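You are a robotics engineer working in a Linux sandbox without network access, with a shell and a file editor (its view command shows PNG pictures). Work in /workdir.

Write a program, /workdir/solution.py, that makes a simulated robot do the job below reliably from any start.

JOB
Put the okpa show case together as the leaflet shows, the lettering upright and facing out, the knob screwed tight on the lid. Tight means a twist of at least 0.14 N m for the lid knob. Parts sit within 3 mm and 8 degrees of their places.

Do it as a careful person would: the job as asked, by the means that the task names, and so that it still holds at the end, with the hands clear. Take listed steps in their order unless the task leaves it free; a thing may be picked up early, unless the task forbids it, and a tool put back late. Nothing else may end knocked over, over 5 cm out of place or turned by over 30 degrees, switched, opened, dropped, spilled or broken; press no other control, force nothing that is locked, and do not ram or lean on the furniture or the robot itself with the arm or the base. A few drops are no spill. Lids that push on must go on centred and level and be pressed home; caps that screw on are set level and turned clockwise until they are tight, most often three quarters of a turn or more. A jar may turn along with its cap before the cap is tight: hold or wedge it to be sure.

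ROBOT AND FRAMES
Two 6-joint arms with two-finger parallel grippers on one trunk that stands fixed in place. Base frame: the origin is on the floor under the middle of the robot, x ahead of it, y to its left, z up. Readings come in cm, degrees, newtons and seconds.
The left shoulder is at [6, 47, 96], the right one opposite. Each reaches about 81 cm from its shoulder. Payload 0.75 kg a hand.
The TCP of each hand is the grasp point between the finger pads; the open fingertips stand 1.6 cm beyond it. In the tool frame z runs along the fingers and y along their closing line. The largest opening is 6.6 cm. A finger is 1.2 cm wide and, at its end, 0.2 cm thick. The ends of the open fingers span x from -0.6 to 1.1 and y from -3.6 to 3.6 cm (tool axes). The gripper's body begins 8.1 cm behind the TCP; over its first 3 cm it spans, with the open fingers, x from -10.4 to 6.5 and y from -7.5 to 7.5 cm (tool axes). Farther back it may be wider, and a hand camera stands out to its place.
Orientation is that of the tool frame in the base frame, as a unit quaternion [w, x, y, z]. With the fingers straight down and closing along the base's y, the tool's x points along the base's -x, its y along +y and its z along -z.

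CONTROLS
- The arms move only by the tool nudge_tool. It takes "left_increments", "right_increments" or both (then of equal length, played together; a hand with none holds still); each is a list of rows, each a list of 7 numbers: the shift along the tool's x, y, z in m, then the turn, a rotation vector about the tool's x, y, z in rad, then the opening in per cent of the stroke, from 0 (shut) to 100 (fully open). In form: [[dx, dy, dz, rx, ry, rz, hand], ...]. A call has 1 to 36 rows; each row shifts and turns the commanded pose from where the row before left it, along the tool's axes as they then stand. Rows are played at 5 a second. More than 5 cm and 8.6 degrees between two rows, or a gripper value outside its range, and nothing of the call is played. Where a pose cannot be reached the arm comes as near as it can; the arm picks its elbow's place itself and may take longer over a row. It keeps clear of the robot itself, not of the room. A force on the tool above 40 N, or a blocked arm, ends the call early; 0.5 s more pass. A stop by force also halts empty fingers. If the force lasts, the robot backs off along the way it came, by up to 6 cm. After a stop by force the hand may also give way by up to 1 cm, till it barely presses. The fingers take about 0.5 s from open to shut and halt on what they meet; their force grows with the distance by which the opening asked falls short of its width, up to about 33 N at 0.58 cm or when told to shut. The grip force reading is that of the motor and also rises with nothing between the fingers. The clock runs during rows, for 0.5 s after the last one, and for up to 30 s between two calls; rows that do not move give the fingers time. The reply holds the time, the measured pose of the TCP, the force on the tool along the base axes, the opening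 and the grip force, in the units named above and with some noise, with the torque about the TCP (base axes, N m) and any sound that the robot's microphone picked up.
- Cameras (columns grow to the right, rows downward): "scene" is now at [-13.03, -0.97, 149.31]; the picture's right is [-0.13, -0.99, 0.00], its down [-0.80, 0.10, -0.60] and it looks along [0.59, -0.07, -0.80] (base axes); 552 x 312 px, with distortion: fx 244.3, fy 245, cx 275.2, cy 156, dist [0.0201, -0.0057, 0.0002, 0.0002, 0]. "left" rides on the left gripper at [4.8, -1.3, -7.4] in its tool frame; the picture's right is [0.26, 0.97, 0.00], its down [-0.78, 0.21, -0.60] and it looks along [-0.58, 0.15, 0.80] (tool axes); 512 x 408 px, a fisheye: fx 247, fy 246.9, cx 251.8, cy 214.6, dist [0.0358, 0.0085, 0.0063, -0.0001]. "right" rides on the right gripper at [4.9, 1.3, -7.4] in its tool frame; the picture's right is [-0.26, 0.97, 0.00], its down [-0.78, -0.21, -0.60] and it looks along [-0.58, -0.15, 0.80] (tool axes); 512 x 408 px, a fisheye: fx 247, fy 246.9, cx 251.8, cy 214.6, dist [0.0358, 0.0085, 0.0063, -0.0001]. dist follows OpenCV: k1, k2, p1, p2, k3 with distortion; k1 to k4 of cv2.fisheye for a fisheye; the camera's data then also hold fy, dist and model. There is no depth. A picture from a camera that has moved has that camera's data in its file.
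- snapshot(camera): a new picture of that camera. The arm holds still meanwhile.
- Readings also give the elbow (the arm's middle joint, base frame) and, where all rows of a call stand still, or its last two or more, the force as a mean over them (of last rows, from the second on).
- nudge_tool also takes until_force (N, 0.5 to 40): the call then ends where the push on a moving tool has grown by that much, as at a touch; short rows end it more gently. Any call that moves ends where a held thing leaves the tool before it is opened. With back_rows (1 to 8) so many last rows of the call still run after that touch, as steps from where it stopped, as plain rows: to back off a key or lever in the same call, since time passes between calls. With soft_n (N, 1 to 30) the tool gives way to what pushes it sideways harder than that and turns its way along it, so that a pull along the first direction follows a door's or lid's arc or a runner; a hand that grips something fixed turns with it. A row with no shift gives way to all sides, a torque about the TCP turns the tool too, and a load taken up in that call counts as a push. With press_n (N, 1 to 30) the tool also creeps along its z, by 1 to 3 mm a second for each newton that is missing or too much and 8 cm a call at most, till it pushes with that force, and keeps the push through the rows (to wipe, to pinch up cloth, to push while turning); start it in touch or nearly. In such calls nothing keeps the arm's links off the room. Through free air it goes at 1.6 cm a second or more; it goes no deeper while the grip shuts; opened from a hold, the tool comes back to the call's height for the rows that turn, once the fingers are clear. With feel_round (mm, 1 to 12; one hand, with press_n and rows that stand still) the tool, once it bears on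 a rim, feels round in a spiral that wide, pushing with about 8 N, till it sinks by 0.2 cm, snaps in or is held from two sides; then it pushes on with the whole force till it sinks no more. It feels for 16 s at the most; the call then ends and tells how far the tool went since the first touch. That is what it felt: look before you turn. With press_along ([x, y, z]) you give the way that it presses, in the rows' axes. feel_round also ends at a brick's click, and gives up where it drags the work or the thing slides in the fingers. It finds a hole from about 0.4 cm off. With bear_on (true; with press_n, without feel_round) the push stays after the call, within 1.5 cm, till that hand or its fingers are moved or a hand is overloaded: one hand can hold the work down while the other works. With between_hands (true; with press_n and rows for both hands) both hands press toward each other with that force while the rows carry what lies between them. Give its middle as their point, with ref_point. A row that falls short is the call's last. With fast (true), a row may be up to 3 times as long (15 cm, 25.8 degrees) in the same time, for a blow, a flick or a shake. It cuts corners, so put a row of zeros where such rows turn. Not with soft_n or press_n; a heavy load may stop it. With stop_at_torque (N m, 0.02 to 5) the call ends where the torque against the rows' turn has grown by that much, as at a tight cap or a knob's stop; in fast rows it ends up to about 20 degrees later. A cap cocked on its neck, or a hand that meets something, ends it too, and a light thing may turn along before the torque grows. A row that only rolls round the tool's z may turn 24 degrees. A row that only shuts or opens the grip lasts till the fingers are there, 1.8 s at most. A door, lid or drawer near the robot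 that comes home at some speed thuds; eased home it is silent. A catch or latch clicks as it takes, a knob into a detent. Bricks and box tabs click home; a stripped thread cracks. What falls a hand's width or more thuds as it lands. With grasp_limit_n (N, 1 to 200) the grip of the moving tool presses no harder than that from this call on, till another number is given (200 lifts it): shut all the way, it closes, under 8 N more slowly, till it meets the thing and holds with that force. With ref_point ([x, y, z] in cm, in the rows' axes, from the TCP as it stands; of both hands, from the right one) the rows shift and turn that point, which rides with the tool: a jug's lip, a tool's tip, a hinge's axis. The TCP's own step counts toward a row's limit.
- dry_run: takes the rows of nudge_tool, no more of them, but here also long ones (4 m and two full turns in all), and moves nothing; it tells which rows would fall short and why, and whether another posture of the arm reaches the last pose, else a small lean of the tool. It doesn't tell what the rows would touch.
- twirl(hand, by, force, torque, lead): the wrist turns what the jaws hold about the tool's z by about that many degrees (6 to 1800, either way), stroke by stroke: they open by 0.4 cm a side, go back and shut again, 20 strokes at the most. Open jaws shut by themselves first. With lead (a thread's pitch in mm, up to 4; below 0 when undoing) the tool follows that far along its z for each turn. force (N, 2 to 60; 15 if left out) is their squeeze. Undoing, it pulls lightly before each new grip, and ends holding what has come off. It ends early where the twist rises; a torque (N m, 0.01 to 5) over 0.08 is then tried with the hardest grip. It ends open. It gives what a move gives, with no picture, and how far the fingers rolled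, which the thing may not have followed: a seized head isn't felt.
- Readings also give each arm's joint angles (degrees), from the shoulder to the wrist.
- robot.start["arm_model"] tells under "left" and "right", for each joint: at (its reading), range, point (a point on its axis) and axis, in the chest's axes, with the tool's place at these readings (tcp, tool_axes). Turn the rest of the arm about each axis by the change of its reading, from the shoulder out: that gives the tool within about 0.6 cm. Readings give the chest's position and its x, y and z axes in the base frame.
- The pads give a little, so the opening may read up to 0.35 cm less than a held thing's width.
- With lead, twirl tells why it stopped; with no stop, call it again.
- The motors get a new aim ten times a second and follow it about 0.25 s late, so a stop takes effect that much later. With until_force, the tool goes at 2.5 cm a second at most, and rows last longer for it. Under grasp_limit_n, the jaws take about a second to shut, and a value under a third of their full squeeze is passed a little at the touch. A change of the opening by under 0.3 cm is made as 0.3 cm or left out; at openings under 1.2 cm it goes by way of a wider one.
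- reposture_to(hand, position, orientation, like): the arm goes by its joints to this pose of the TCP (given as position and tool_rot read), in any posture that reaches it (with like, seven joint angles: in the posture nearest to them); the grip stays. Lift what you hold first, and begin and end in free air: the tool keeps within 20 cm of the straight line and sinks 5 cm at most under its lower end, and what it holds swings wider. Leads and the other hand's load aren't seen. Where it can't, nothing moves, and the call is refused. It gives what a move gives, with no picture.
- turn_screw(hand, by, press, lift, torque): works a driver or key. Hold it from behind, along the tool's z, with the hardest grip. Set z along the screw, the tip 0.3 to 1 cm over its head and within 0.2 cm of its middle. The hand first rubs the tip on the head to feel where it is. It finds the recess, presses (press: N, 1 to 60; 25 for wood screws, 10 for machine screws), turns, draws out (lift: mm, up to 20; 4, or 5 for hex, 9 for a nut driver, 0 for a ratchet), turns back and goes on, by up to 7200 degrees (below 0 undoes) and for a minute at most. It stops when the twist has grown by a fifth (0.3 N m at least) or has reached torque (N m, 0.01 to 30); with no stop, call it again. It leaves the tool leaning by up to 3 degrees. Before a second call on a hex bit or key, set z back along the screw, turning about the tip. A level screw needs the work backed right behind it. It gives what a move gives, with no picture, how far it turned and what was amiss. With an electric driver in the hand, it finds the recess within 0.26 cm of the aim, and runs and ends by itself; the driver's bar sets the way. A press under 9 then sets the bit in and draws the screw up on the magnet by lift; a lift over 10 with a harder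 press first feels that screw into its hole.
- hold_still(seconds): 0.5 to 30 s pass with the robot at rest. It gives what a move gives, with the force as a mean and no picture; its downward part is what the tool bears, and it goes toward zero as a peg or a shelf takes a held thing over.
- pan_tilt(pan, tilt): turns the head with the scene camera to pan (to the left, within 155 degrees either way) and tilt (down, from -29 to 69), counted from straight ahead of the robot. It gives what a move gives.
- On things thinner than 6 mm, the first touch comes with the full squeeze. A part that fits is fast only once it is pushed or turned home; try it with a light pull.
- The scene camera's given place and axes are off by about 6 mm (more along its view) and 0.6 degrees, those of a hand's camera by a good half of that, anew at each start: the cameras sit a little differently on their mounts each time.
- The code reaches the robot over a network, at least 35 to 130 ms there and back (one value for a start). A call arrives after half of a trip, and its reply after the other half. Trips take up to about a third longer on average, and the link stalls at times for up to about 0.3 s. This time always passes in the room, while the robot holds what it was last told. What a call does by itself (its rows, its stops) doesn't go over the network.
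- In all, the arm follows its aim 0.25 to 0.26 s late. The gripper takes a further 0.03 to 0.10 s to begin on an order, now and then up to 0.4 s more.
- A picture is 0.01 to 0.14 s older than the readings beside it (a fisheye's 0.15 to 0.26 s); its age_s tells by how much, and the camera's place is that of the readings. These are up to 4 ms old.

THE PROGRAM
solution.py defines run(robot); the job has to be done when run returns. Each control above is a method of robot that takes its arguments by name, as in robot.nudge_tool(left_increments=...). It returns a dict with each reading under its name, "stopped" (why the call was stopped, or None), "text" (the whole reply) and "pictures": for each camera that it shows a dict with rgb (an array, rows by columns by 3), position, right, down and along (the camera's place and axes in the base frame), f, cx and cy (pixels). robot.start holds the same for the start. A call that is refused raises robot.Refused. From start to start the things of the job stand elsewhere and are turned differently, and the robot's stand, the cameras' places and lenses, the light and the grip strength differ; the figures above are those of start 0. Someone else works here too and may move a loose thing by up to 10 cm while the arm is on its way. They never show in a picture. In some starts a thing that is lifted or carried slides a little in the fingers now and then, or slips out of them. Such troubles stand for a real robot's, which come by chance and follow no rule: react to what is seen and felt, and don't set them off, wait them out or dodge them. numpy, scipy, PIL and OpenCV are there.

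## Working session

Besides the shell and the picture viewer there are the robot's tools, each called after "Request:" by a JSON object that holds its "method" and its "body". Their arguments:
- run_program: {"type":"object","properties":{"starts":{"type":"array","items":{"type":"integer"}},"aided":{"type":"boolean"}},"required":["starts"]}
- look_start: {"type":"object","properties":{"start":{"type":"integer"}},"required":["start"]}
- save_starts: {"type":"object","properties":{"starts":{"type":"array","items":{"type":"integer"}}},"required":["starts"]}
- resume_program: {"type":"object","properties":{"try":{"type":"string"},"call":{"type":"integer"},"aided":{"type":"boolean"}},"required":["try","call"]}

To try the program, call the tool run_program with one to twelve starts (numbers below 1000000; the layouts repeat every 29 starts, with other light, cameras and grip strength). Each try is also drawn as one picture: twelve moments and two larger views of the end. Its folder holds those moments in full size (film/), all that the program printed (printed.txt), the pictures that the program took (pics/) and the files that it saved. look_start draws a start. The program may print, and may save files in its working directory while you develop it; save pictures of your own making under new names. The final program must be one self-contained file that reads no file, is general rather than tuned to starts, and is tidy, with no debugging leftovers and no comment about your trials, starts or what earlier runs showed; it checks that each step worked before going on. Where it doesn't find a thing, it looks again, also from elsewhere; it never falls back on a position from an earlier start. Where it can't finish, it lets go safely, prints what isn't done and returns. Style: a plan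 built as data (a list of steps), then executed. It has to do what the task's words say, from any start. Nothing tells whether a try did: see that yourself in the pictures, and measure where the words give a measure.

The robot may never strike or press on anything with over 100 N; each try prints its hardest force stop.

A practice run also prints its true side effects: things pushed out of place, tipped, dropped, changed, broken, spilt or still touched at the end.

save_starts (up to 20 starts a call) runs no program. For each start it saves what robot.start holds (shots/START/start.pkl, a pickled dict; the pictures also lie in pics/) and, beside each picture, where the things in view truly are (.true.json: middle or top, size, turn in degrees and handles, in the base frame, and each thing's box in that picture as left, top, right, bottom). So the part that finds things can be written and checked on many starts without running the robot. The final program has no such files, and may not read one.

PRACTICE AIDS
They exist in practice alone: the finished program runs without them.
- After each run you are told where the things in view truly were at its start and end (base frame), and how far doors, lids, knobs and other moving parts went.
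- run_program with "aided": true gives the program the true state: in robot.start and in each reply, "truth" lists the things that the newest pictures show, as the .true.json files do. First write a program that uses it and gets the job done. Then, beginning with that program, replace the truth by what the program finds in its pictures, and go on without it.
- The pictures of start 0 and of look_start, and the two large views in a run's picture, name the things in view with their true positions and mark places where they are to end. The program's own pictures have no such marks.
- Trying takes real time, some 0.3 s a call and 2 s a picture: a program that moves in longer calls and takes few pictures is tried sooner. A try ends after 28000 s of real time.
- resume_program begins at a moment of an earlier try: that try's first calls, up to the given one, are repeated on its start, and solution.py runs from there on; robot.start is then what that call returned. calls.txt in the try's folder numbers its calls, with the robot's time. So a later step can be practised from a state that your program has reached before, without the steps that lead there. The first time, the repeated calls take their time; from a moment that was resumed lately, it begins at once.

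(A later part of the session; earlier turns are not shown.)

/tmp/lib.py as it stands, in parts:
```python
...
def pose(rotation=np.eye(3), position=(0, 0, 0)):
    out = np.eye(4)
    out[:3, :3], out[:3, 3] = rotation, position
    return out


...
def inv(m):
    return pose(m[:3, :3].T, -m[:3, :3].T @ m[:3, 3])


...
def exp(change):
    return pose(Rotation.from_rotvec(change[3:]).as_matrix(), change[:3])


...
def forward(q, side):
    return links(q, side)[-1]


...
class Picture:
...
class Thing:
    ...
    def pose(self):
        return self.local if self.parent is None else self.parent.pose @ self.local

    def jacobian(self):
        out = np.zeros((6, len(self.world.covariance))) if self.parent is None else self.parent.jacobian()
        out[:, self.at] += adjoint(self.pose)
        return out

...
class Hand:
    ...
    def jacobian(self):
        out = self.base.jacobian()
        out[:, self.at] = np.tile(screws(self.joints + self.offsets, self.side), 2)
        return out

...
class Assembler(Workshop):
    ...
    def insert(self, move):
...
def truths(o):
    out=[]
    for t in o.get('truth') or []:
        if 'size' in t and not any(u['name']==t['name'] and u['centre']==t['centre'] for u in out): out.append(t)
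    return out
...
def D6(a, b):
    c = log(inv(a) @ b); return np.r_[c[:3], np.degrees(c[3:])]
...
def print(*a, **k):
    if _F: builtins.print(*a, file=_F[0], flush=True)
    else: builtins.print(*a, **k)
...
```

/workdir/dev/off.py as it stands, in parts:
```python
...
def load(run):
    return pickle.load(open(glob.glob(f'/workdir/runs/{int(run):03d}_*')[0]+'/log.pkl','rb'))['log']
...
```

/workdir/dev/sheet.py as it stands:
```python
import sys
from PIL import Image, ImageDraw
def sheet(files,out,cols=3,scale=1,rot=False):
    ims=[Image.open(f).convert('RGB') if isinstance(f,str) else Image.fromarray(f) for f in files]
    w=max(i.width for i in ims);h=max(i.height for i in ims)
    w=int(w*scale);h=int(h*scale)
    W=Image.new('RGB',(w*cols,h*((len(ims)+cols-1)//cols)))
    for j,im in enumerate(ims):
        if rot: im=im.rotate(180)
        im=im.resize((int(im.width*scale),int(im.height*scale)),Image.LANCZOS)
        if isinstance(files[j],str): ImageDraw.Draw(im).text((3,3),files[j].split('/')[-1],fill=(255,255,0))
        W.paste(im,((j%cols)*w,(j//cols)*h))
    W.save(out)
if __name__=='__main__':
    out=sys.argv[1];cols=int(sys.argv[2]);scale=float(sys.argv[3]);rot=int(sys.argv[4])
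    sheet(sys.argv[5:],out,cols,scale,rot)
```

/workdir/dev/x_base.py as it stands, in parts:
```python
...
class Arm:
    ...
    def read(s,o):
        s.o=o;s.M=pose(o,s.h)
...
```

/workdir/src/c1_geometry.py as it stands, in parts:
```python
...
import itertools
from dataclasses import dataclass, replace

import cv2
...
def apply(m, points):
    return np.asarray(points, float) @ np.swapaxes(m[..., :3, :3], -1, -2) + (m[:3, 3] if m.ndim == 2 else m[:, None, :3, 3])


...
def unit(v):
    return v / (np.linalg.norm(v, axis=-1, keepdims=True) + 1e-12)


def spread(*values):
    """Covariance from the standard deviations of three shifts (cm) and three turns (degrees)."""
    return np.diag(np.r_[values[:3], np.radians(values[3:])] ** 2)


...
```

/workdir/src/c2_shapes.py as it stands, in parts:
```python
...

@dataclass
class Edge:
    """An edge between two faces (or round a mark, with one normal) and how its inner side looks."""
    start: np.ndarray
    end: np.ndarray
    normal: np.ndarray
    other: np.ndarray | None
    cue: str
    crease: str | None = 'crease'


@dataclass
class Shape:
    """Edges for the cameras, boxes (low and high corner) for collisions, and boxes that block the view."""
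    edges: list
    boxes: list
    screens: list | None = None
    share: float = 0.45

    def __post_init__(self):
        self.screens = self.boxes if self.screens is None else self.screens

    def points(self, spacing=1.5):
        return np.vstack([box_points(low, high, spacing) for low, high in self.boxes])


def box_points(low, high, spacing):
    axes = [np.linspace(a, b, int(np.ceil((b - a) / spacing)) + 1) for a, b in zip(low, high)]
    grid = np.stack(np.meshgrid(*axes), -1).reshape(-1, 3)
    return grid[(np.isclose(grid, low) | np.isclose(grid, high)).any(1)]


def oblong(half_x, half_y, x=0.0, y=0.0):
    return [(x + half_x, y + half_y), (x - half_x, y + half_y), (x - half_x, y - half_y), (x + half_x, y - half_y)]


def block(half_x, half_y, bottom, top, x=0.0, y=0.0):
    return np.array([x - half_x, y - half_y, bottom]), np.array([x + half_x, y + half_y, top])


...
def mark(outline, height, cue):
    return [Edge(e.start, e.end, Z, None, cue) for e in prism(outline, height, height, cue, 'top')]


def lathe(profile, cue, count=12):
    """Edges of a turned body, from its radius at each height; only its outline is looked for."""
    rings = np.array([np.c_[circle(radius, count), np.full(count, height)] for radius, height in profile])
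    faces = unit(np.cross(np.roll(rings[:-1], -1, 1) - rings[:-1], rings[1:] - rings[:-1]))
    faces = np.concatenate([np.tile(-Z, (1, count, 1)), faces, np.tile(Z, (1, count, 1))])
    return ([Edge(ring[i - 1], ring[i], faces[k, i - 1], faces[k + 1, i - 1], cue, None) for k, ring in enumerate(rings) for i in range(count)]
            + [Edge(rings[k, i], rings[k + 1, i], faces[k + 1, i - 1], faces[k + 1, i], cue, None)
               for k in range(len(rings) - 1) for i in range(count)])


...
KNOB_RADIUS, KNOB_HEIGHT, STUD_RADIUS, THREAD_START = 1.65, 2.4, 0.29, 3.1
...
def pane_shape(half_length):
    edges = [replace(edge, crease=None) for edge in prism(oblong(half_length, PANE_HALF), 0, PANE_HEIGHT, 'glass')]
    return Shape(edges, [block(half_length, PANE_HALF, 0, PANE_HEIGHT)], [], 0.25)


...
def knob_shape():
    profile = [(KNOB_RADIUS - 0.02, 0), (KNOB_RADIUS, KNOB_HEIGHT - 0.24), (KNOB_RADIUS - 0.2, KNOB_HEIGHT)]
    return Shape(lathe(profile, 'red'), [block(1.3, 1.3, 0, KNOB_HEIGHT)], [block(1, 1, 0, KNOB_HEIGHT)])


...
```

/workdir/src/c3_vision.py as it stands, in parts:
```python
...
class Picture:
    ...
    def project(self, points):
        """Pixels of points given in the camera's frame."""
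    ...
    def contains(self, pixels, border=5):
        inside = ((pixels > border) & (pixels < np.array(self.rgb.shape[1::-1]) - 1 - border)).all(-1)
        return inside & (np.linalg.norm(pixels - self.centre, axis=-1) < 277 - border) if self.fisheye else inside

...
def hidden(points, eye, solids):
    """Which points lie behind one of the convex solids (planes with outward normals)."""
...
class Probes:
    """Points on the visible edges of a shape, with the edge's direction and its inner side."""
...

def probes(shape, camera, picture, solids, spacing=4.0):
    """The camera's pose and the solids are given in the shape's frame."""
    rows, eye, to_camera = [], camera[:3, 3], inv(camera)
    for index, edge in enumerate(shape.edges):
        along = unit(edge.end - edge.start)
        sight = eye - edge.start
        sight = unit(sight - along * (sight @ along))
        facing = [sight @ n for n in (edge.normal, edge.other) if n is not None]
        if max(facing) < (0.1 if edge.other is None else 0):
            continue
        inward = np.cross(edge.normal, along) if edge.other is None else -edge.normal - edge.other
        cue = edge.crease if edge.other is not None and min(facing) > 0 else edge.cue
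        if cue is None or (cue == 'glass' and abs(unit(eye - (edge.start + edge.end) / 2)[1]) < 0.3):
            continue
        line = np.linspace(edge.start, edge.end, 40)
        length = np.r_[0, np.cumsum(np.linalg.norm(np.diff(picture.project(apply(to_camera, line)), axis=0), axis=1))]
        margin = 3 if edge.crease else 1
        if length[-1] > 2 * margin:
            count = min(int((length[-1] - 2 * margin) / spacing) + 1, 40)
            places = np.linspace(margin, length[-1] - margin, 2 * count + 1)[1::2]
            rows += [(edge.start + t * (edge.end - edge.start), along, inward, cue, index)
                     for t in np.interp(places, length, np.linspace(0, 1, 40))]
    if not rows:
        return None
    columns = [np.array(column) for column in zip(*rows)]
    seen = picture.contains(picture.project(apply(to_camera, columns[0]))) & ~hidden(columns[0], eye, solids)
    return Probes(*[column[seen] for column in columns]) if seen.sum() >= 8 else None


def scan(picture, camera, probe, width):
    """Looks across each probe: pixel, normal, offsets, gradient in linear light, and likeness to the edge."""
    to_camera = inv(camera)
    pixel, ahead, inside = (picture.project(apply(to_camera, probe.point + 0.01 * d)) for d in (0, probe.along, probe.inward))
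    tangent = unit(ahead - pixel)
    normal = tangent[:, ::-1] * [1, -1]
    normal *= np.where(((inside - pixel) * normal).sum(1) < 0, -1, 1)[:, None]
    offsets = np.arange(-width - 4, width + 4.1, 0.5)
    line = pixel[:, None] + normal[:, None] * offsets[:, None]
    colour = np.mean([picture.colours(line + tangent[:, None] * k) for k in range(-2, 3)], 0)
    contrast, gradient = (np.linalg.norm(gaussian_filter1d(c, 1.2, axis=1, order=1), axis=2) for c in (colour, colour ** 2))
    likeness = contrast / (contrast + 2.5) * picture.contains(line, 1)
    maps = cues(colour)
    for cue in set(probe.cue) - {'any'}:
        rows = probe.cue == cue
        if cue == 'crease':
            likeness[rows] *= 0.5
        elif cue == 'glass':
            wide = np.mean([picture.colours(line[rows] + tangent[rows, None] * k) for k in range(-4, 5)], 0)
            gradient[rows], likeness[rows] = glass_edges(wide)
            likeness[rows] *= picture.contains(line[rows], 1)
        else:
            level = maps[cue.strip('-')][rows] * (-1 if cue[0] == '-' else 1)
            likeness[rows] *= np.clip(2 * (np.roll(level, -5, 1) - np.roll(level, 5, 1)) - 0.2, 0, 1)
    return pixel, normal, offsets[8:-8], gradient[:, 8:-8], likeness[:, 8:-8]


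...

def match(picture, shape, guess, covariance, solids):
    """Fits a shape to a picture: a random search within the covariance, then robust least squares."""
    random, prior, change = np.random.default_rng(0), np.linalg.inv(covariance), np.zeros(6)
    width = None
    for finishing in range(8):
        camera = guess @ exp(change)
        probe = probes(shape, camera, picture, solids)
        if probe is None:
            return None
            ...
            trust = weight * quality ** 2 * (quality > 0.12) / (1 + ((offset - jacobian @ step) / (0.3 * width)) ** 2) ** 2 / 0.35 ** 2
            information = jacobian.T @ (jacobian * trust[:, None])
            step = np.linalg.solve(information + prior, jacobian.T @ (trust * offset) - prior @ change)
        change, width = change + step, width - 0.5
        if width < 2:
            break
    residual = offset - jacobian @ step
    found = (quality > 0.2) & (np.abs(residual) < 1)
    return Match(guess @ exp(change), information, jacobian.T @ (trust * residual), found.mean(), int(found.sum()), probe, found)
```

```bash
cd /workdir && python3 dev/lv.py runs/012_start9 3 1 | head -c 3000; echo; cat runs/012_start9/printed.txt; head -c 5000 runs/012_start9/dev.txt
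```

```text
[(3, 's'), (4, 's'), (5, 'l'), (7, 'l'), (8, 'r'), (10, 'r'), (12, 'l'), (14, 'l'), (18, 'r'), (20, 'r'), (25, 'l'), (26, 'r'), (28, 'l'), (30, 'l'), (34, 'l'), (37, 'l'), (38, 'r'), (40, 'l'), (41, 'r'), (44, 'r'), (49, 'r'), (50, 'l'), (52, 'l'), (54, 'l'), (60, 'l'), (63, 'l'), (64, 'r'), (66, 'l'), (67, 'r'), (70, 'r'), (75, 'r'), (76, 'l'), (78, 'l'), (80, 'l'), (84, 'l'), (88, 'l'), (89, 'r'), (91, 'l'), (92, 'r'), (95, 'r'), (100, 'r'), (101, 'l'), (103, 'l'), (105, 'l'), (109, 'l'), (113, 'l'), (114, 'r'), (116, 'l'), (117, 'r'), (120, 'r'), (125, 'r'), (126, 'l'), (128, 'r'), (130, 'r'), (134, 'r'), (136, 'r'), (138, 'l'), (140, 'l'), (145, 'l'), (146, 'r'), (149, 'l'), (150, 'r'), (152, 'l'), (153, 'r'), (159, 'l'), (160, 'r'), (164, 'l'), (165, 'r'), (169, 'l'), (170, 'r'), (174, 'l'), (175, 'r'), (178, 'r'), (186, 'r'), (187, 'l'), (189, 'r'), (191, 'r'), (195, 'r'), (198, 'r'), (199, 'l'), (201, 'r'), (202, 'l'), (205, 'l'), (213, 'l'), (214, 'r'), (216, 'r'), (218, 'r'), (222, 'r'), (224, 'r'), (226, 'l'), (228, 'l'), (233, 'l'), (234, 'r'), (238, 'l'), (239, 'r'), (241, 'l'), (242, 'r'), (245, 'r'), (253, 'r'), (254, 'l'), (256, 'r'), (258, 'r'), (262, 'r'), (266, 'r'), (267, 'l'), (269, 'r'), (270, 'l'), (274, 'l'), (282, 'l'), (283, 'r'), (285, 'l'), (287, 'l'), (291, 'l'), (295, 'l'), (296, 'r'), (298, 'l'), (299, 'r'), (304, 'r'), (309, 'r'), (310, 'l'), (312, 'r'), (314, 'r'), (318, 'r'), (322, 'r'), (323, 'l'), (325, 'r'), (326, 'l'), (329, 'l'), (331, 'r'), (332, 'l'), (339, 'l'), (344, 'l'), (345, 'r'), (347, 'l'), (349, 'l'), (353, 'l'), (357, 'l'), (358, 'r'), (360, 'l'), (361, 'r'), (366, 'r'), (371, 'r'), (372, 'l'), (374, 'l'), (376, 'l'), (382, 'l')]

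plinth [  38.7     8.     73.76    0.      0.   -177.54] [  39.19    8.46   73.75    0.01    0.01 -176.61]
CHECKPOINT 26
post          cost 0.7 seat [-11.5   8. ] | l tilt 30 at [ 0.  0. 11.] c0.0 c0.1 d0
   see 28 left camera pane board 1.00 8 False
  at grasp [0.08 0.02 0.08 0.17 0.13 0.04] [0.18 0.11 0.21 0.28 0.23 0.49]
  in hand moved [ 0.06  0.01  0.04  0.55  0.09 -0.25] [0.1  0.03 0.19 0.2  0.19 0.34] 1.92
  in hand moved [ 0.01  0.    0.02 -0.05 -0.05  0.05] [0.09 0.03 0.17 0.21 0.15 0.37] 1.92
  in hand moved [-0.    0.    0.01  0.01  0.05  0.  ] [0.09 0.03 0.17 0.17 0.14 0.33] 1.92
   line [ 0.01  0.11  2.17  0.36  0.04 -0.02]
  felt [-0.04 -0.07  0.75  0.14  0.19  0.49] -1.24 [ 0.6 -0.2  0.4]
  in hand moved [ 0.03  0.    0.03 -0.05 -0.17  0.  ] [0.1  0.03 0.18 0.75 0.22 0.56] 1.92
  dip [-0.03 -0.04  0.79  0.19  0.02  0.45] -1.20 [ 0.6 -0.2  0.4]
  down -0.7 [-0.17 -0.15  0.05 -0.12  0.41  0.29] [-3.2  3.2  6.8]
  left [True, True] [-0.02 -0.03  0.07  0.02  0.05  0.42] [0.03 0.02 0.03 0.12 0.15 0.5 ]
  truth [{'name': 'corner post', 'centre': [51.2, 1.1, 82.3], 'yaw': 94.0, 'tilt': 0, 'foot_top_z': [74.6, 90.1]}] [51.2   1.11 74.43 -0.02  0.01 93.4 ]
CHECKPOINT 50
post          cost 0.0 seat [-11.5  -8. ] | l tilt 0 at [ 0.  0. 11.] c0.0 c0.0 d0
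  at grasp [ 0.   -0.08 -0.04  0.01  0.26 -0.07] [0.17 0.07 0.17 0.15 0.2  0.47]
   see 60 left camera plinth 0.60 6 False
  in hand moved [-0.09 -0.    0.09  0.33  0.08  0.26] [0.06 0.02 0.16 0.09 0.09 0.29] 1.92
   see 63 left camera pane board 0.44 4 False
  in hand moved [ 0.03 -0.    0.06 -0.07  0.02 -0.15] [0.04 0.02 0.12 0.07 0.08 0.29] 1.92
   see 66 left camera pane board 0.56 5 False
  in hand moved [-0.   -0.   -0.01  0.04 -0.03 -0.03] [0.04 0.02 0.12 0.07 0.08 0.27] 1.92
   line [ 0.01  0.01  2.3   0.23  0.13 -0.23]
  felt [ 0.    0.    0.64 -0.02 -0.1  -0.22] -1.36 [-0.3  0.8  0.7]
  in hand moved [-0.01 -0.    0.    0.01  0.1   0.06] [0.06 0.02 0.25 0.68 0.41 0.47] 1.92
  dip [ 0.02  0.01  0.64  0.07 -0.09 -0.17] -1.36 [-0.3  0.8  0.7]
  down -0.7 [-0.15  0.08  0.07  0.08  0.23 -0.17] [-3.9  2.8 12.6]
  left [True, True] [-0.02  0.02  0.08  0.05 -0.01 -0.43] [0.03 0.03 0.02 0.13 0.11 0.4 ]
  truth [{'name': 'corner post', 'centre': [50.2, 17.1, 82.3], 'yaw': -176.0, 'tilt': 0, 'foot_top_z': [74.6, 90.1]}] [  50.2    17.13   74.44   -0.02    0.03 -176.3 ]
CHECKPOINT 76
post          cost 0.0 seat [11.5  8. ] | l tilt 0 at [ 0.  0. 11.] c0.0 c0.0 d0
  at grasp [-0.15  0.1  -0.02 -0.01  0.03 -0.32] [0.16 0.06 0.11 0.16 0.16 0.46]
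  in hand moved [-0.01 -0.02  0.06 -0.71 -0.09 -0.26] [0.04 0.01 0.1  0.06 0.08 0.27] 1.95
  in hand moved [ 0.    0.01  0.04 -0.01  0.04  0.11] [0.04 0.01 0.1  0.06 0.08 0.29] 1.92
  in hand moved [ 0.   -0.   -0.02  0.02 -0.02 -0.04] [0.04 0.01 0.1  0.06 0.08 0.26] 1.92
   line [-0.07 -0.09  2.38 -0.23  0.08 -0.11]
  felt [-0.01  0.05  0.69  0.05  0.01  0.07] -1.31 [-0.1  0.3  0.8]
  in hand moved [-0.05  0.    0.02 -0.45 -1.53  0.16] [0.12 0.02 0.12 0.27 1.67 0.51] 1.92
  dip [-0.13  0.36  0.73  1.6   0.49  0.36] -1.25 [-0.1  0.3  0.8]
  down -0.7 [ 0.02 -0.03  0.01 -0.02  0.02  0.28] [-1.4  1.2 11.7]
  left [True, True] [ 0.01 -0.    0.02  0.15  0.07  0.43] [0.02 0.08 0.02 0.28 0.11 0.34]
  truth [{'name': 'corner post', 'centre': [28.3, -0.4, 82.3], 'yaw': 4.0, 'tilt': 0, 'foot_top_z': [74.6, 90.1]}] [28.26 -0.33 74.42  0.01 -0.04  3.65]
CHECKPOINT 101
post          cost 0.0 seat [11.5 -8. ] | l tilt 0 at [ 0.  0. 11.] c0.0 c0.0 d0
  at grasp [-0.05 -0.06  0.1  -0.04  0.15  0.14] [0.17 0.05 0.1  0.15 0.16 0.46]
  in hand moved [-0.05  0.01  0.03  0.35  0.    0.23] [0.03 0.01 0.1  0.09 0.07 0.28] 1.92
   see 114 right camera post board 0.36 45 False
   see 114 right camera pane board 0.44 38 False
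  in hand moved [-0.01  0.   -0.01 -0.11 -0.   -0.15] [0.03 0.01 0.09 0.08 0.08 0.29] 1.92
   see 117 right camera post board 0.35 44 False
   see 117 right camera pane board 0.42 36 False
  in hand moved [ 0.    0.    0.   -0.01  0.01 -0.  ] [0.03 0.01 0.09 0.07 0.07 0.26] 1.92
   line [ 0.01 -0.11  2.35 -0.06  0.12 -0.03]
  felt [-0.03 -0.03  0.83  0.11  0.14 -0.19] -1.17 [-0.2 -1.6  0.9]
   see 120 right camera post board 0.36 45 False
   see 120 right camera pane board 0.43 37 False
  in hand moved [-0.07 -0.   -0.    0.1  -0.14  0.4 ] [0.07 0.02 0.24 0.75 0.33 0.49] 1.92
  dip [-0.1  -0.03  0.83  0.21  0.28  0.49] -1.17 [-0.2 -1.6  0.9]
  down -0.7 [ 0.03  0.05 -0.02  0.13 -0.12  0.13] [-2.4  3.7 15.9]
   see 125 right camera post board 0.35 44 False
   see 125 right camera pane board 0.44 38 False
  left [True, True] [-0.08  0.03  0.07 -0.01  0.08  1.14] [0.03 0.03 0.02 0.13 0.15 0.48]
  truth [{'name': 'corner post', 'centre': [27.2, 15.6, 82.3], 'yaw': -87.0, 'tilt': 0, 'foot_top_z': [74.6, 90.1]}] [ 27.21  15.67  74.45   0.05   0.   -86.39]
CHECKPOINT 126
short pane    cost 5.8 seat [-11.5   0. ] | r tilt 20^ at [ 4.5  0.  11.3] c0.6 => l tilt 40 at [-1.5  0.  11.3] c0.8 drop 1 via [ 37.  -9. -60.]
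  at grasp [-
```

```bash
cd /workdir && python3 - <<'E'
import pickle
log=pickle.load(open('runs/012_start9/log.pkl','rb'))['log']
for i in (1,2,3,4,5,6,7):
    n,k,o=log[i]
    print(i,n,{a:b for a,b in k.items() if 'incr' not in a},list(o.keys()))
    print(o['text'][:1500])
    for c,p in o['pictures'].items(): print(c,{a:b for a,b in p.items() if a!='rgb'})
    if i==4: break
E
```

```text
1 nudge_tool {} ['stopped', 'text', 't', 'left_position', 'left_tool_rot', 'left_contact_force', 'left_ft_torque', 'left_opening', 'left_gripper_force', 'left_joint angles', 'left_elbow', 'right_position', 'right_tool_rot', 'right_contact_force', 'right_ft_torque', 'right_opening', 'right_gripper_force', 'right_joint angles', 'right_elbow', "left joints allow a turn about the tool's z of", 'chest position', 'chest axes', 'head pan, tilt', 'truth', 'pictures']
t: 3.0
left_position: [29.71, 39.97, 106.3]
left_tool_rot: [0.091, 0.216, 0.972, -0.017]
left_contact_force: [1.3, -0.9, 1.4]
left_ft_torque: [0.01, 0.03, 0.06]
left_opening: 6.6
left_gripper_force: 0.0
left_joint angles: [15.4, -28.2, 0.0, 116.9, 1.4, 80.8, -9.7]
left_elbow: [-2.61, 49.39, 125.3]
right_position: [31.8, -15.49, 106.04]
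right_tool_rot: [-0.004, -0.003, 1.0, -0.007]
right_contact_force: [0.9, 0.9, 1.1]
right_ft_torque: [-0.03, 0.04, -0.01]
right_opening: 6.6
right_gripper_force: 0.1
right_joint angles: [50.7, 10.1, 0.0, 77.1, -0.1, 93.8, 50.4]
right_elbow: [12.99, -38.38, 124.5]
left joints allow a turn about the tool's z of: [160.0, -180.0]
chest position: [0.01, 0.01, 95.99]
chest axes: [[1.0, 0.0, 0.0], [0.0, 1.0, 0.0], [0.0, 0.0, 1.0]]
head pan, tilt: [-1.6, 60.1]
2 nudge_tool {} ['stopped', 'text', 't', 'left_position', 'left_tool_rot', 'left_contact_force', 'left_ft_torque', 'left_opening', 'left_gripper_force', 'left_joint angles', 'left_elbow', 'right_position', 'right_tool_rot', 'right_contact_force', 'right_ft_torque', 'right_opening', 'right_gripper_force', 'right_joint angles', 'right_elbow', "right joints allow a turn about the tool's z of", 'chest position', 'chest axes', 'head pan, tilt', 'truth', 'pictures']
t: 5.7
left_position: [29.69, 39.97, 106.27]
left_tool_rot: [0.091, 0.216, 0.972, -0.017]
left_contact_force: [1.5, -0.7, 1.2]
left_ft_torque: [0.03, -0.01, 0.05]
left_opening: 6.6
left_gripper_force: 0.0
left_joint angles: [15.4, -28.2, 0.0, 116.9, 1.4, 80.8, -9.8]
left_elbow: [-2.61, 49.39, 125.3]
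right_position: [29.75, -39.88, 106.37]
right_tool_rot: [0.091, -0.215, 0.972, 0.016]
right_contact_force: [2.0, 2.3, 2.3]
right_ft_torque: [-0.06, 0.06, -0.06]
right_opening: 6.6
right_gripper_force: 0.0
right_joint angles: [15.6, -28.0, 0.0, 116.6, 1.3, 80.9, -9.5]
right_elbow: [-2.5, -49.41, 125.3]
right joints allow a turn about the tool's z of: [180.0, -160.0]
chest position: [0.01, 0.01, 95.99]
chest axes: [[1.0, 0.0, 0.0], [0.0, 1.0, 0.0], [0.0, 0.0, 1.0]]
head pan, tilt: [-1.6, 60.1]
3 snapshot {'camera': 'scene'} ['stopped', 'text', 'taken', 'truth', 'pictures']
taken
scene {'position': array([-13.76,  -0.2 , 148.44]), 'right': array([-0.0281, -0.9996,  0.    ]), 'down': array([-0.8665,  0.0244, -0.4986]), 'along': array([ 0.4984, -0.014 , -0.8668]), 'f': 213.5, 'cx': 275.2, 'cy': 156.0, 'fy': 214.1, 'dist': array([ 0.0201, -0.0057,  0.0002,  0.0002,  0.    ]), 'model': 'radial', 'age_s': 0.044}
4 snapshot {'camera': 'scene'} ['stopped', 'text', 'taken', 'truth', 'pictures']
taken
scene {'position': array([-13.76,  -0.2 , 148.44]), 'right': array([-0.0281, -0.9996,  0.    ]), 'down': array([-0.8665,  0.0244, -0.4986]), 'along': array([ 0.4984, -0.014 , -0.8668]), 'f': 213.5, 'cx': 275.2, 'cy': 156.0, 'fy': 214.1, 'dist': array([ 0.0201, -0.0057,  0.0002,  0.0002,  0.    ]), 'model': 'radial', 'age_s': 0.027}
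```

```bash
cd /workdir && export OMP_NUM_THREADS=1 && cat > dev/h1.py <<'E'
import sys,glob,pickle,numpy as np;sys.path.insert(0,'/workdir/dev')
from off import *
np.set_printoptions(precision=3,suppress=True,linewidth=220)
log=pickle.load(open(f'runs/{sys.argv[1]}/log.pkl','rb'))['log']
def rd(o,n):
    w,*xyz=o[n+'_tool_rot'];return pose(Rotation.from_quat([*xyz,w]).as_matrix(),o[n+'_position'])
s=log[0][2];M={n:inv(rd(s,n))@Picture(s['pictures'][n]).given for n in('left','right')}
last=s;k=0
for i,(n,a,o) in enumerate(log[1:],1):
    if n!='snapshot': last=o;lk=(n,a);continue
    c=a['camera']
    if c=='scene': continue
    nxt=next((x for x in log[i:] if x[0]!='snapshot'),None)
    d=D6(rd(last,c),Picture(o['pictures'][c]).given@inv(M[c]))
    moved=c+'_increments' in lk[1]
    extra=''
    if nxt and c+'_increments' not in nxt[1]: extra=D6(rd(last,c),rd(nxt[2],c))
    print(i,c[0],'moved' if moved else 'still',d,extra,o['pictures'][c]['age_s']);k+=1
    if k>45: break
E
python3 dev/h1.py 012_start9
```

```text
5 l still [ 0.01   0.045  0.016 -0.026  0.112  0.045]  0.19
7 l moved [-0.029  0.102  0.007 -0.013  0.146  0.09 ] [-0.074 -0.015 -0.013 -0.032 -0.109  0.004] 0.206
8 r still [ 0.022 -0.058 -0.005 -0.005 -0.075 -0.085]  0.172
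10 r moved [ 0.032 -0.004  0.015  0.03  -0.13  -0.037] [-0.056  0.094  0.016 -0.072 -0.144  0.009] 0.175
12 l moved [-0.014  0.028  0.055 -0.011  0.06   0.12 ]  0.195
14 l moved [ 0.01   0.041  0.053 -0.072  0.08   0.087]  0.177
18 r moved [ 0.054 -0.073 -0.021  0.08  -0.095 -0.095]  0.162
20 r moved [ 0.048 -0.105 -0.005  0.053 -0.086 -0.02 ]  0.171
25 l moved [-0.01   0.018  0.016 -0.034  0.168  0.091]  0.202
26 r moved [ 0.04  -0.078  0.003  0.057 -0.084 -0.063] [-0.291  0.104 -0.355 -0.137 -0.472 -0.144] 0.174
28 l moved [0.018 0.101 0.054 0.021 0.27  0.058]  0.192
30 l moved [-0.018  0.122  0.063  0.067  0.251  0.167]  0.205
34 l moved [-0.034  0.12   0.06  -0.05   0.227  0.117]  0.193
37 l still [-0.015  0.103  0.069  0.133  0.269  0.061]  0.184
38 r moved [ 0.059 -0.026  0.015  0.066 -0.051 -0.061] [ 0.05  -0.005 -0.005  0.045  0.012 -0.155] 0.17
40 l moved [-0.005  0.133  0.118  0.081  0.198  0.126]  0.184
41 r still [ 0.061 -0.023  0.017  0.033 -0.04   0.038] [ 0.041  0.005 -0.009 -0.055  0.004 -0.1  ] 0.18
44 r still [ 0.065 -0.026  0.055  0.062 -0.003 -0.032] [ 0.007 -0.013  0.026  0.1    0.008 -0.055] 0.186
49 r still [ 0.103 -0.024  0.055 -0.047 -0.094  0.038] [ 0.162  0.032  0.024 -0.055  0.004 -0.1  ] 0.19
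50 l moved [-0.011  0.123  0.083 -0.038  0.22   0.074]  0.205
52 l moved [ 0.177  0.039  0.006  0.191  0.052 -0.018]  0.191
54 l moved [ 0.188  0.04  -0.005  0.265  0.048  0.116]  0.191
60 l moved [ 0.138  0.029 -0.003  0.313  0.053  0.091]  0.18
63 l still [ 0.022  0.139 -0.005 -0.05   0.278  0.003]  0.182
64 r moved [ 0.069 -0.07   0.019  0.07  -0.177 -0.087] [-0.024 -0.01   0.02   0.032 -0.095 -0.018] 0.178
66 l moved [ 0.001  0.125  0.033 -0.013  0.26   0.115]  0.178
67 r still [ 0.072 -0.063  0.028  0.038 -0.107 -0.061] [-0.008 -0.012  0.014  0.     0.     0.   ] 0.168
70 r still [ 0.086 -0.051  0.034  0.044 -0.137 -0.045] [ 0.    -0.012  0.019  0.     0.     0.   ] 0.169
75 r still [ 0.097 -0.087  0.011  0.077 -0.153 -0.046] [ 0.049 -0.066  0.073  0.     0.     0.   ] 0.19
76 l moved [ 0.021  0.105 -0.012 -0.036  0.141  0.109]  0.189
78 l moved [0.156 0.018 0.004 0.238 0.037 0.035]  0.204
80 l moved [ 0.168  0.02  -0.012  0.203  0.089  0.055]  0.187
84 l moved [ 0.151  0.048 -0.003  0.157  0.039  0.173] [-0.038 -0.1   -0.221  0.241  0.086 -0.001] 0.183
88 l still [0.012 0.137 0.011 0.007 0.286 0.062]  0.204
89 r moved [ 0.07  -0.199 -0.027  0.542 -0.314 -0.387] [-0.063 -0.098  0.031  0.37  -0.245 -0.226] 0.177
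91 l moved [ 0.034  0.142  0.022 -0.015  0.299  0.085]  0.187
92 r still [ 0.148 -0.071 -0.04   0.148 -0.057 -0.13 ] [0.014 0.02  0.014 0.    0.    0.   ] 0.19
95 r still [ 0.131 -0.073 -0.039  0.122 -0.017 -0.107] [0.035 0.019 0.038 0.043 0.036 0.079] 0.191
100 r still [ 0.109 -0.077 -0.065  0.134 -0.04  -0.107] [ 0.03   0.048  0.043 -0.018 -0.043  0.115] 0.187
101 l moved [0.015 0.144 0.019 0.027 0.157 0.066]  0.182
103 l moved [ 0.037  0.125  0.054 -0.028  0.235  0.023]  0.197
105 l moved [ 0.009  0.141  0.014  0.05   0.275 -0.05 ]  0.183
109 l moved [ 0.045  0.144  0.029 -0.007  0.263  0.075]  0.207
113 l still [-0.002  0.122  0.005  0.045  0.173  0.017]  0.195
114 r moved [ 0.053 -0.053  0.035 -0.03  -0.121  0.011] [-0.02   0.024  0.018 -0.106 -0.015  0.041] 0.167
116 l moved [ 0.019  0.126  0.023 -0.033  0.189  0.02 ]  0.181
```

```bash
cd /workdir && export OMP_NUM_THREADS=1 && cat > dev/h1.py <<'E'
import sys,glob,pickle,numpy as np;sys.path.insert(0,'/workdir/dev')
from off import *
from scipy.optimize import least_squares
np.set_printoptions(precision=3,suppress=True,linewidth=220)
for run in sys.argv[1:]:
  log=pickle.load(open(f'runs/{run}/log.pkl','rb'))['log']
  def rd(o,n):
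    w,*xyz=o[n+'_tool_rot'];return pose(Rotation.from_quat([*xyz,w]).as_matrix(),o[n+'_position'])
  s=log[0][2];M={n:inv(rd(s,n))@Picture(s['pictures'][n]).given for n in('left','right')}
  last=s;D={'left':[],'right':[]}
  for i,(n,a,o) in enumerate(log[1:],1):
    if n!='snapshot': last=o;continue
    c=a['camera']
    if c!='scene': D[c].append((rd(last,c),Picture(o['pictures'][c]).given,np.delete(last[c+'_joint angles'],2)))
  for c,d in D.items():
    side=1 if c=='left' else -1
    def res(x):
        m=M[c]@exp(x[:6]);b=exp(x[6:12])
        return np.concatenate([D6(r,b@g@inv(m)) for r,g,q in d])
    def res2(x):
        m=M[c]@exp(x[:6])
        return np.concatenate([D6(forward(q+x[6:12],side)@inv(forward(q,side))@r,g@inv(m)) for r,g,q in d])
    f=least_squares(res,np.zeros(12),loss='soft_l1',f_scale=.05);f2=least_squares(res2,np.zeros(12),loss='soft_l1',f_scale=.05)
    mad=lambda v:np.median(np.abs(v.reshape(-1,6)),0)*1.48
    print(run,c,len(d),'raw',mad(res(np.zeros(12))),'base',mad(f.fun),f.x[6:]*[1,1,1,57,57,57],'joint',mad(f2.fun))
    print('   fk vs read',mad(np.concatenate([D6(forward(q,side),r) for r,g,q in d])),'fk vs cam',mad(np.concatenate([D6(forward(q,side),g@inv(M[c])) for r,g,q in d])))
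E
python3 dev/h1.py 012_start9 012_start5 012_start15
```

```text
012_start9 left 74 raw [0.032 0.154 0.05  0.088 0.28  0.131] base [0.024 0.021 0.039 0.054 0.062 0.044] [-0.177 -0.054  0.016 -0.071  0.081  0.017] joint [0.035 0.034 0.035 0.058 0.055 0.051]
   fk vs read [0.045 0.042 0.063 0.06  0.077 0.075] fk vs cam [0.058 0.118 0.056 0.068 0.23  0.073]
012_start9 right 70 raw [0.12  0.105 0.031 0.096 0.101 0.095] base [0.018 0.019 0.018 0.039 0.039 0.038] [-0.216 -0.157  0.085 -0.081  0.083  0.025] joint [0.027 0.02  0.022 0.044 0.046 0.038]
   fk vs read [0.046 0.044 0.077 0.053 0.083 0.087] fk vs cam [0.121 0.088 0.088 0.116 0.162 0.059]
012_start5 left 71 raw [0.095 0.154 0.028 0.137 0.083 0.091] base [0.02  0.021 0.029 0.06  0.04  0.047] [-0.292  0.042 -0.017  0.012  0.097 -0.049] joint [0.036 0.031 0.034 0.06  0.056 0.046]
   fk vs read [0.043 0.038 0.077 0.07  0.078 0.089] fk vs cam [0.099 0.126 0.063 0.161 0.082 0.062]
012_start5 right 77 raw [0.053 0.08  0.069 0.158 0.173 0.059] base [0.019 0.023 0.023 0.057 0.046 0.054] [-0.125 -0.061  0.096 -0.01   0.075 -0.061] joint [0.034 0.029 0.026 0.061 0.039 0.054]
   fk vs read [0.038 0.044 0.072 0.065 0.071 0.071] fk vs cam [0.061 0.066 0.051 0.167 0.132 0.09 ]
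012_start15 left 64 raw [0.081 0.238 0.039 0.053 0.047 0.061] base [0.02  0.019 0.019 0.052 0.046 0.038] [ 0.091 -0.141 -0.09  -0.007 -0.006  0.028] joint [0.037 0.033 0.038 0.05  0.046 0.047]
   fk vs read [0.032 0.034 0.083 0.06  0.068 0.087] fk vs cam [0.088 0.229 0.104 0.051 0.051 0.135]
012_start15 right 64 raw [0.064 0.112 0.026 0.035 0.071 0.061] base [0.016 0.016 0.018 0.031 0.056 0.039] [ 0.083 -0.013  0.048 -0.015 -0.     0.023] joint [0.061 0.04  0.029 0.036 0.051 0.051]
   fk vs read [0.037 0.055 0.066 0.061 0.091 0.073] fk vs cam [0.088 0.16  0.086 0.045 0.161 0.095]
```

```bash
cd /workdir && cp -r src src_v1 && python3 - <<'E'
import re
def sub(f,a,b,n=1):
    s=open(f).read();assert s.count(a)>=1,(f,a);open(f,'w').write(s.replace(a,b) if n==0 else s.replace(a,b,n))
sub('src/c1_geometry.py','''from dataclasses import dataclass, replace
''','''from dataclasses import astuple, dataclass, replace
from functools import cached_property
''')
sub('src/c1_geometry.py','''def spread(*values):''','''def dot(a, b):
    return (a * b).sum(-1)


def ramp(values, low, high):
    return np.clip((values - low) / (high - low), 0, 1)


def spread(*values):''')
s=open('src/c2_shapes.py').read()
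a=s.index('@dataclass\nclass Edge');b=s.index('def box_points')
s=s[:a]+'''@dataclass
class Edge:
    """An edge between two faces, and how its inner side looks as an outline and with both faces in view."""
    start: np.ndarray
    end: np.ndarray
    normal: np.ndarray
    other: np.ndarray
    outline: str
    crease: str = 'crease'

    def moved(self, by):
        return Edge(*apply(by, [self.start, self.end]), *[by[:3, :3] @ n for n in (self.normal, self.other)], self.outline, self.crease)


@dataclass
class Shape:
    """Edges for the cameras, boxes (low and high corner) for collisions, and boxes that block the view.

    The shape counts as seen where this share of the points on its edges is found, and at least so many.
    """
    edges: list
    boxes: list
    screens: list | None = None
    share: float = 0.45
    least: int = 20

    def __post_init__(self):
        self.screens = self.boxes if self.screens is None else self.screens

    @cached_property
    def columns(self):
        return [np.array(column) for column in zip(*map(astuple, self.edges))]

    def points(self, spacing=1.5):
        return np.vstack([box_points(low, high, spacing) for low, high in self.boxes])


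'''+s[b:]
s=s.replace("return [Edge(e.start, e.end, Z, None, cue) for e in prism","return [Edge(e.start, e.end, Z, Z, cue, cue) for e in prism")
s=s.replace("faces[k + 1, i - 1], cue, None)","faces[k + 1, i - 1], cue, '')").replace("faces[k + 1, i], cue, None)","faces[k + 1, i], cue, '')")
s=s.replace("replace(edge, crease=None)","replace(edge, crease='')")
s=s.replace("[block(1, 1, 0, KNOB_HEIGHT)])","[block(1, 1, 0, KNOB_HEIGHT)], least=10)")
s=s.replace("[], 0.25)","[], 0.25, 10)")
open('src/c2_shapes.py','w').write(s)

s=open('src/c3_vision.py').read()
a=s.index('def probes(');b=s.index('def scan(')
s=s[:a]+'''def probes(shape, camera, picture, solids, spacing=4.0):
    """The camera's pose and the solids are given in the shape's frame."""
    start, end, normal, other, outline, crease = shape.columns
    eye, to_camera, along = camera[:3, 3], inv(camera), unit(end - start)
    sight = unit(np.cross(along, np.cross(eye - start, along)))
    (averted, facing), drawn = np.sort([dot(sight, normal), dot(sight, other)], 0), dot(normal, other) > 0.999
    cue, inward = np.where(averted > 0, crease, outline), np.where(drawn[:, None], np.cross(normal, along), -normal - other)
    edgewise = (cue == 'glass') & (np.abs(unit(eye - (start + end) / 2)[:, 1]) < 0.3)
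    pixels = picture.project(apply(to_camera, np.linspace(start, end, 40, axis=1)))
    lengths = np.cumsum(np.linalg.norm(np.diff(pixels, axis=1, prepend=pixels[:, :1]), axis=2), 1)
    margin = np.where(crease == '', 1, 3)
    span = lengths[:, -1] - 2 * margin
    counts = np.minimum(span // spacing + 1, 40).astype(int) * ((facing > 0.1 * drawn) & (cue != '') & ~edgewise & (span > 0))
    edge = np.repeat(np.arange(len(counts)), counts)
    places = [np.interp(margin[i] + span[i] * (np.arange(n) + 0.5) / n, lengths[i], np.linspace(0, 1, 40)) for i, n in enumerate(counts) if n]
    point = start[edge] + np.concatenate([[], *places])[:, None] * (end - start)[edge]
    seen = picture.contains(picture.project(apply(to_camera, point))) & ~hidden(point, eye, solids)
    return Probes(point[seen], *[column[edge[seen]] for column in (along, inward, cue)], edge[seen]) if seen.sum() >= shape.least else None


'''+s[b:]
a=s.index('@dataclass\nclass Match');b=s.index('def match(')
s=s[:a]+'''@dataclass
class Match:
    """Camera pose in a shape's frame as its edges give it, with the information and the share of edges found."""
    camera: np.ndarray
    information: np.ndarray
    slope: np.ndarray
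    share: float
    good: bool
    evidence: float
    probe: Probes  # DEV
    found: np.ndarray  # DEV


'''+s[b:]
s=s.replace("""    return Match(guess @ exp(change), information, jacobian.T @ (trust * residual), found.mean(), int(found.sum()), probe, found)""",
"""    good = found.mean() >= shape.share and found.sum() >= shape.least
    return Match(guess @ exp(change), information, jacobian.T @ (trust * residual), found.mean(), good, weight @ (found - shape.share)
                 , probe, found  # DEV
                 )""")
open('src/c3_vision.py','w').write(s)
E
export OMP_NUM_THREADS=1; ls /tmp/rec_* ; python3 dev/tw.py 2>&1 | head -5; cat dev/tw.py; for s in 3 4 6 14 15; do echo == $s; grep -n "in hand moved\|cost" runs/012_start$s/dev.txt | wc -l; done; cat > dev/h2.py <<'E'
import sys,glob,pickle,numpy as np,time;sys.path.insert(0,'/workdir/dev')
from off import *
np.set_printoptions(precision=2,suppress=True,linewidth=220)
run=sys.argv[1];log=pickle.load(open(f'runs/{run}/log.pkl','rb'))['log'];rec=pickle.load(open(f'/tmp/rec_{run}.pkl','rb'))
for r in rec:
    if r['parent'] in('left','right') and r['thing'] in sys.argv[2:]:
        o=log[r['n']][2];T=[t for t in truths(o) if r['thing'].split()[-1] in t['name']]
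        if not T: continue
        h={'post':7.75,'knob':1.2}.get(r['thing'],6.3);c=apply(r['pose'],[0,0,h]);t=min(T,key=lambda t:np.linalg.norm(t['centre']-c))
        print(r['n'],r['cam'][0],r['parent'][0],t['centre']-c,t['tilt'],None if r['res'] is None else '%.2f %d'%r['res'][1:3])
E
python3 dev/h2.py 012_start3 post | head -50
```

```text
/tmp/rec_011_start1.pkl
/tmp/rec_011_start2.pkl
/tmp/rec_012_start10.pkl
/tmp/rec_012_start14.pkl
/tmp/rec_012_start15.pkl
/tmp/rec_012_start3.pkl
/tmp/rec_012_start4.pkl
/tmp/rec_012_start5.pkl
/tmp/rec_012_start6.pkl
/tmp/rec_012_start9.pkl
import sys,pickle,glob
for s in sys.argv[2:]:
    log=pickle.load(open(glob.glob(f'runs/{int(sys.argv[1]):03d}_start{s}')[0]+'/log.pkl','rb'))['log']
    for i,(n,k,o) in enumerate(log):
        if n=='twirl':
            h=k['hand'];print(s,i,k,'t',o['t'],o['stopped'],o[h+'_position'],o[h+'_ft_torque'],o[h+'_opening'],o[h+'_joint angles'][-1],[l for l in o['text'].split('\n') if not l.startswith(('t:','left_','right_','chest','head'))],[k for k in o if not k.startswith(('left','right'))])
            print('     ',[{k:v for k,v in u.items() if k not in('box','size')} for u in o.get('truth') or [] if 'knob' in u['name']][:1])
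== 3
78
== 4
6
== 6
46
== 14
15
== 15
57
34 l l [-0.03 -0.13 -0.21] 1 0.90 172
37 l l [-0.08 -0.25 -0.2 ] 1 0.80 152
39 r l [ 0.05 -0.2  -0.17] 1 0.91 96
41 r l [-0.03 -0.04  0.02] 1 0.80 128
46 l r [ 0.17 -0.13 -0.07] 1 0.98 262
47 r r [ 0.13 -0.01 -0.03] 1 0.84 122
50 r r [ 0.05 -0.05 -0.01] 1 0.83 116
51 l r [ 0.07 -0.06 -0.05] 1 0.99 256
53 r r [0.08 0.   0.04] 0 0.83 115
54 l r [ 0.08  0.01 -0.06] 0 1.00 258
57 l r [ 0.07 -0.02 -0.03] 0 0.99 237
71 l l [-0.17 -0.14 -1.65] 0 0.65 130
74 l l [ 0.02 -0.34 -1.49] 2 0.63 130
75 r l [ 0.06 -0.52 -2.15] 2 0.73 135
77 l l [ 0.06 -0.1  -2.2 ] 1 0.76 157
78 r l [ 0.04 -0.11 -2.17] 1 0.78 148
85 r l [ 0.11 -0.33  0.39] 3 0.93 167
87 l l [ 0.49 -0.43  0.38] 7 0.46 90
88 r l [ 0.47 -0.39  0.44] 7 0.27 51
95 r l [ 0.13 -0.31  0.53] 6 0.91 172
97 l l [ 0.05 -0.34  0.32] 2 0.75 141
98 r l [ 0.1  -0.16  0.1 ] 2 0.87 164
101 r l [ 0.09 -0.21  0.16] 0 0.93 160
115 l l [-0.1  -0.08 -0.19] 1 0.92 131
118 l l [-0.01 -0.13 -0.12] 1 0.86 122
119 r l [ 0.01 -0.12 -0.11] 1 0.88 196
121 l l [ 0.02 -0.15 -0.04] 1 0.85 120
122 r l [ 0.02 -0.15 -0.04] 1 0.90 193
125 r l [-0.03 -0.1  -0.13] 1 0.87 170
139 l l [ 0.06 -0.01 -0.12] 1 0.90 108
142 l l [ 0.1  -0.17 -0.11] 1 0.92 111
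143 r l [ 0.1  -0.19 -0.09] 1 0.98 205
145 l l [ 0.1  -0.14 -0.1 ] 0 0.95 116
146 r l [ 0.1  -0.14 -0.09] 0 0.98 200
149 r l [ 0.03 -0.13 -0.06] 0 0.98 183
```

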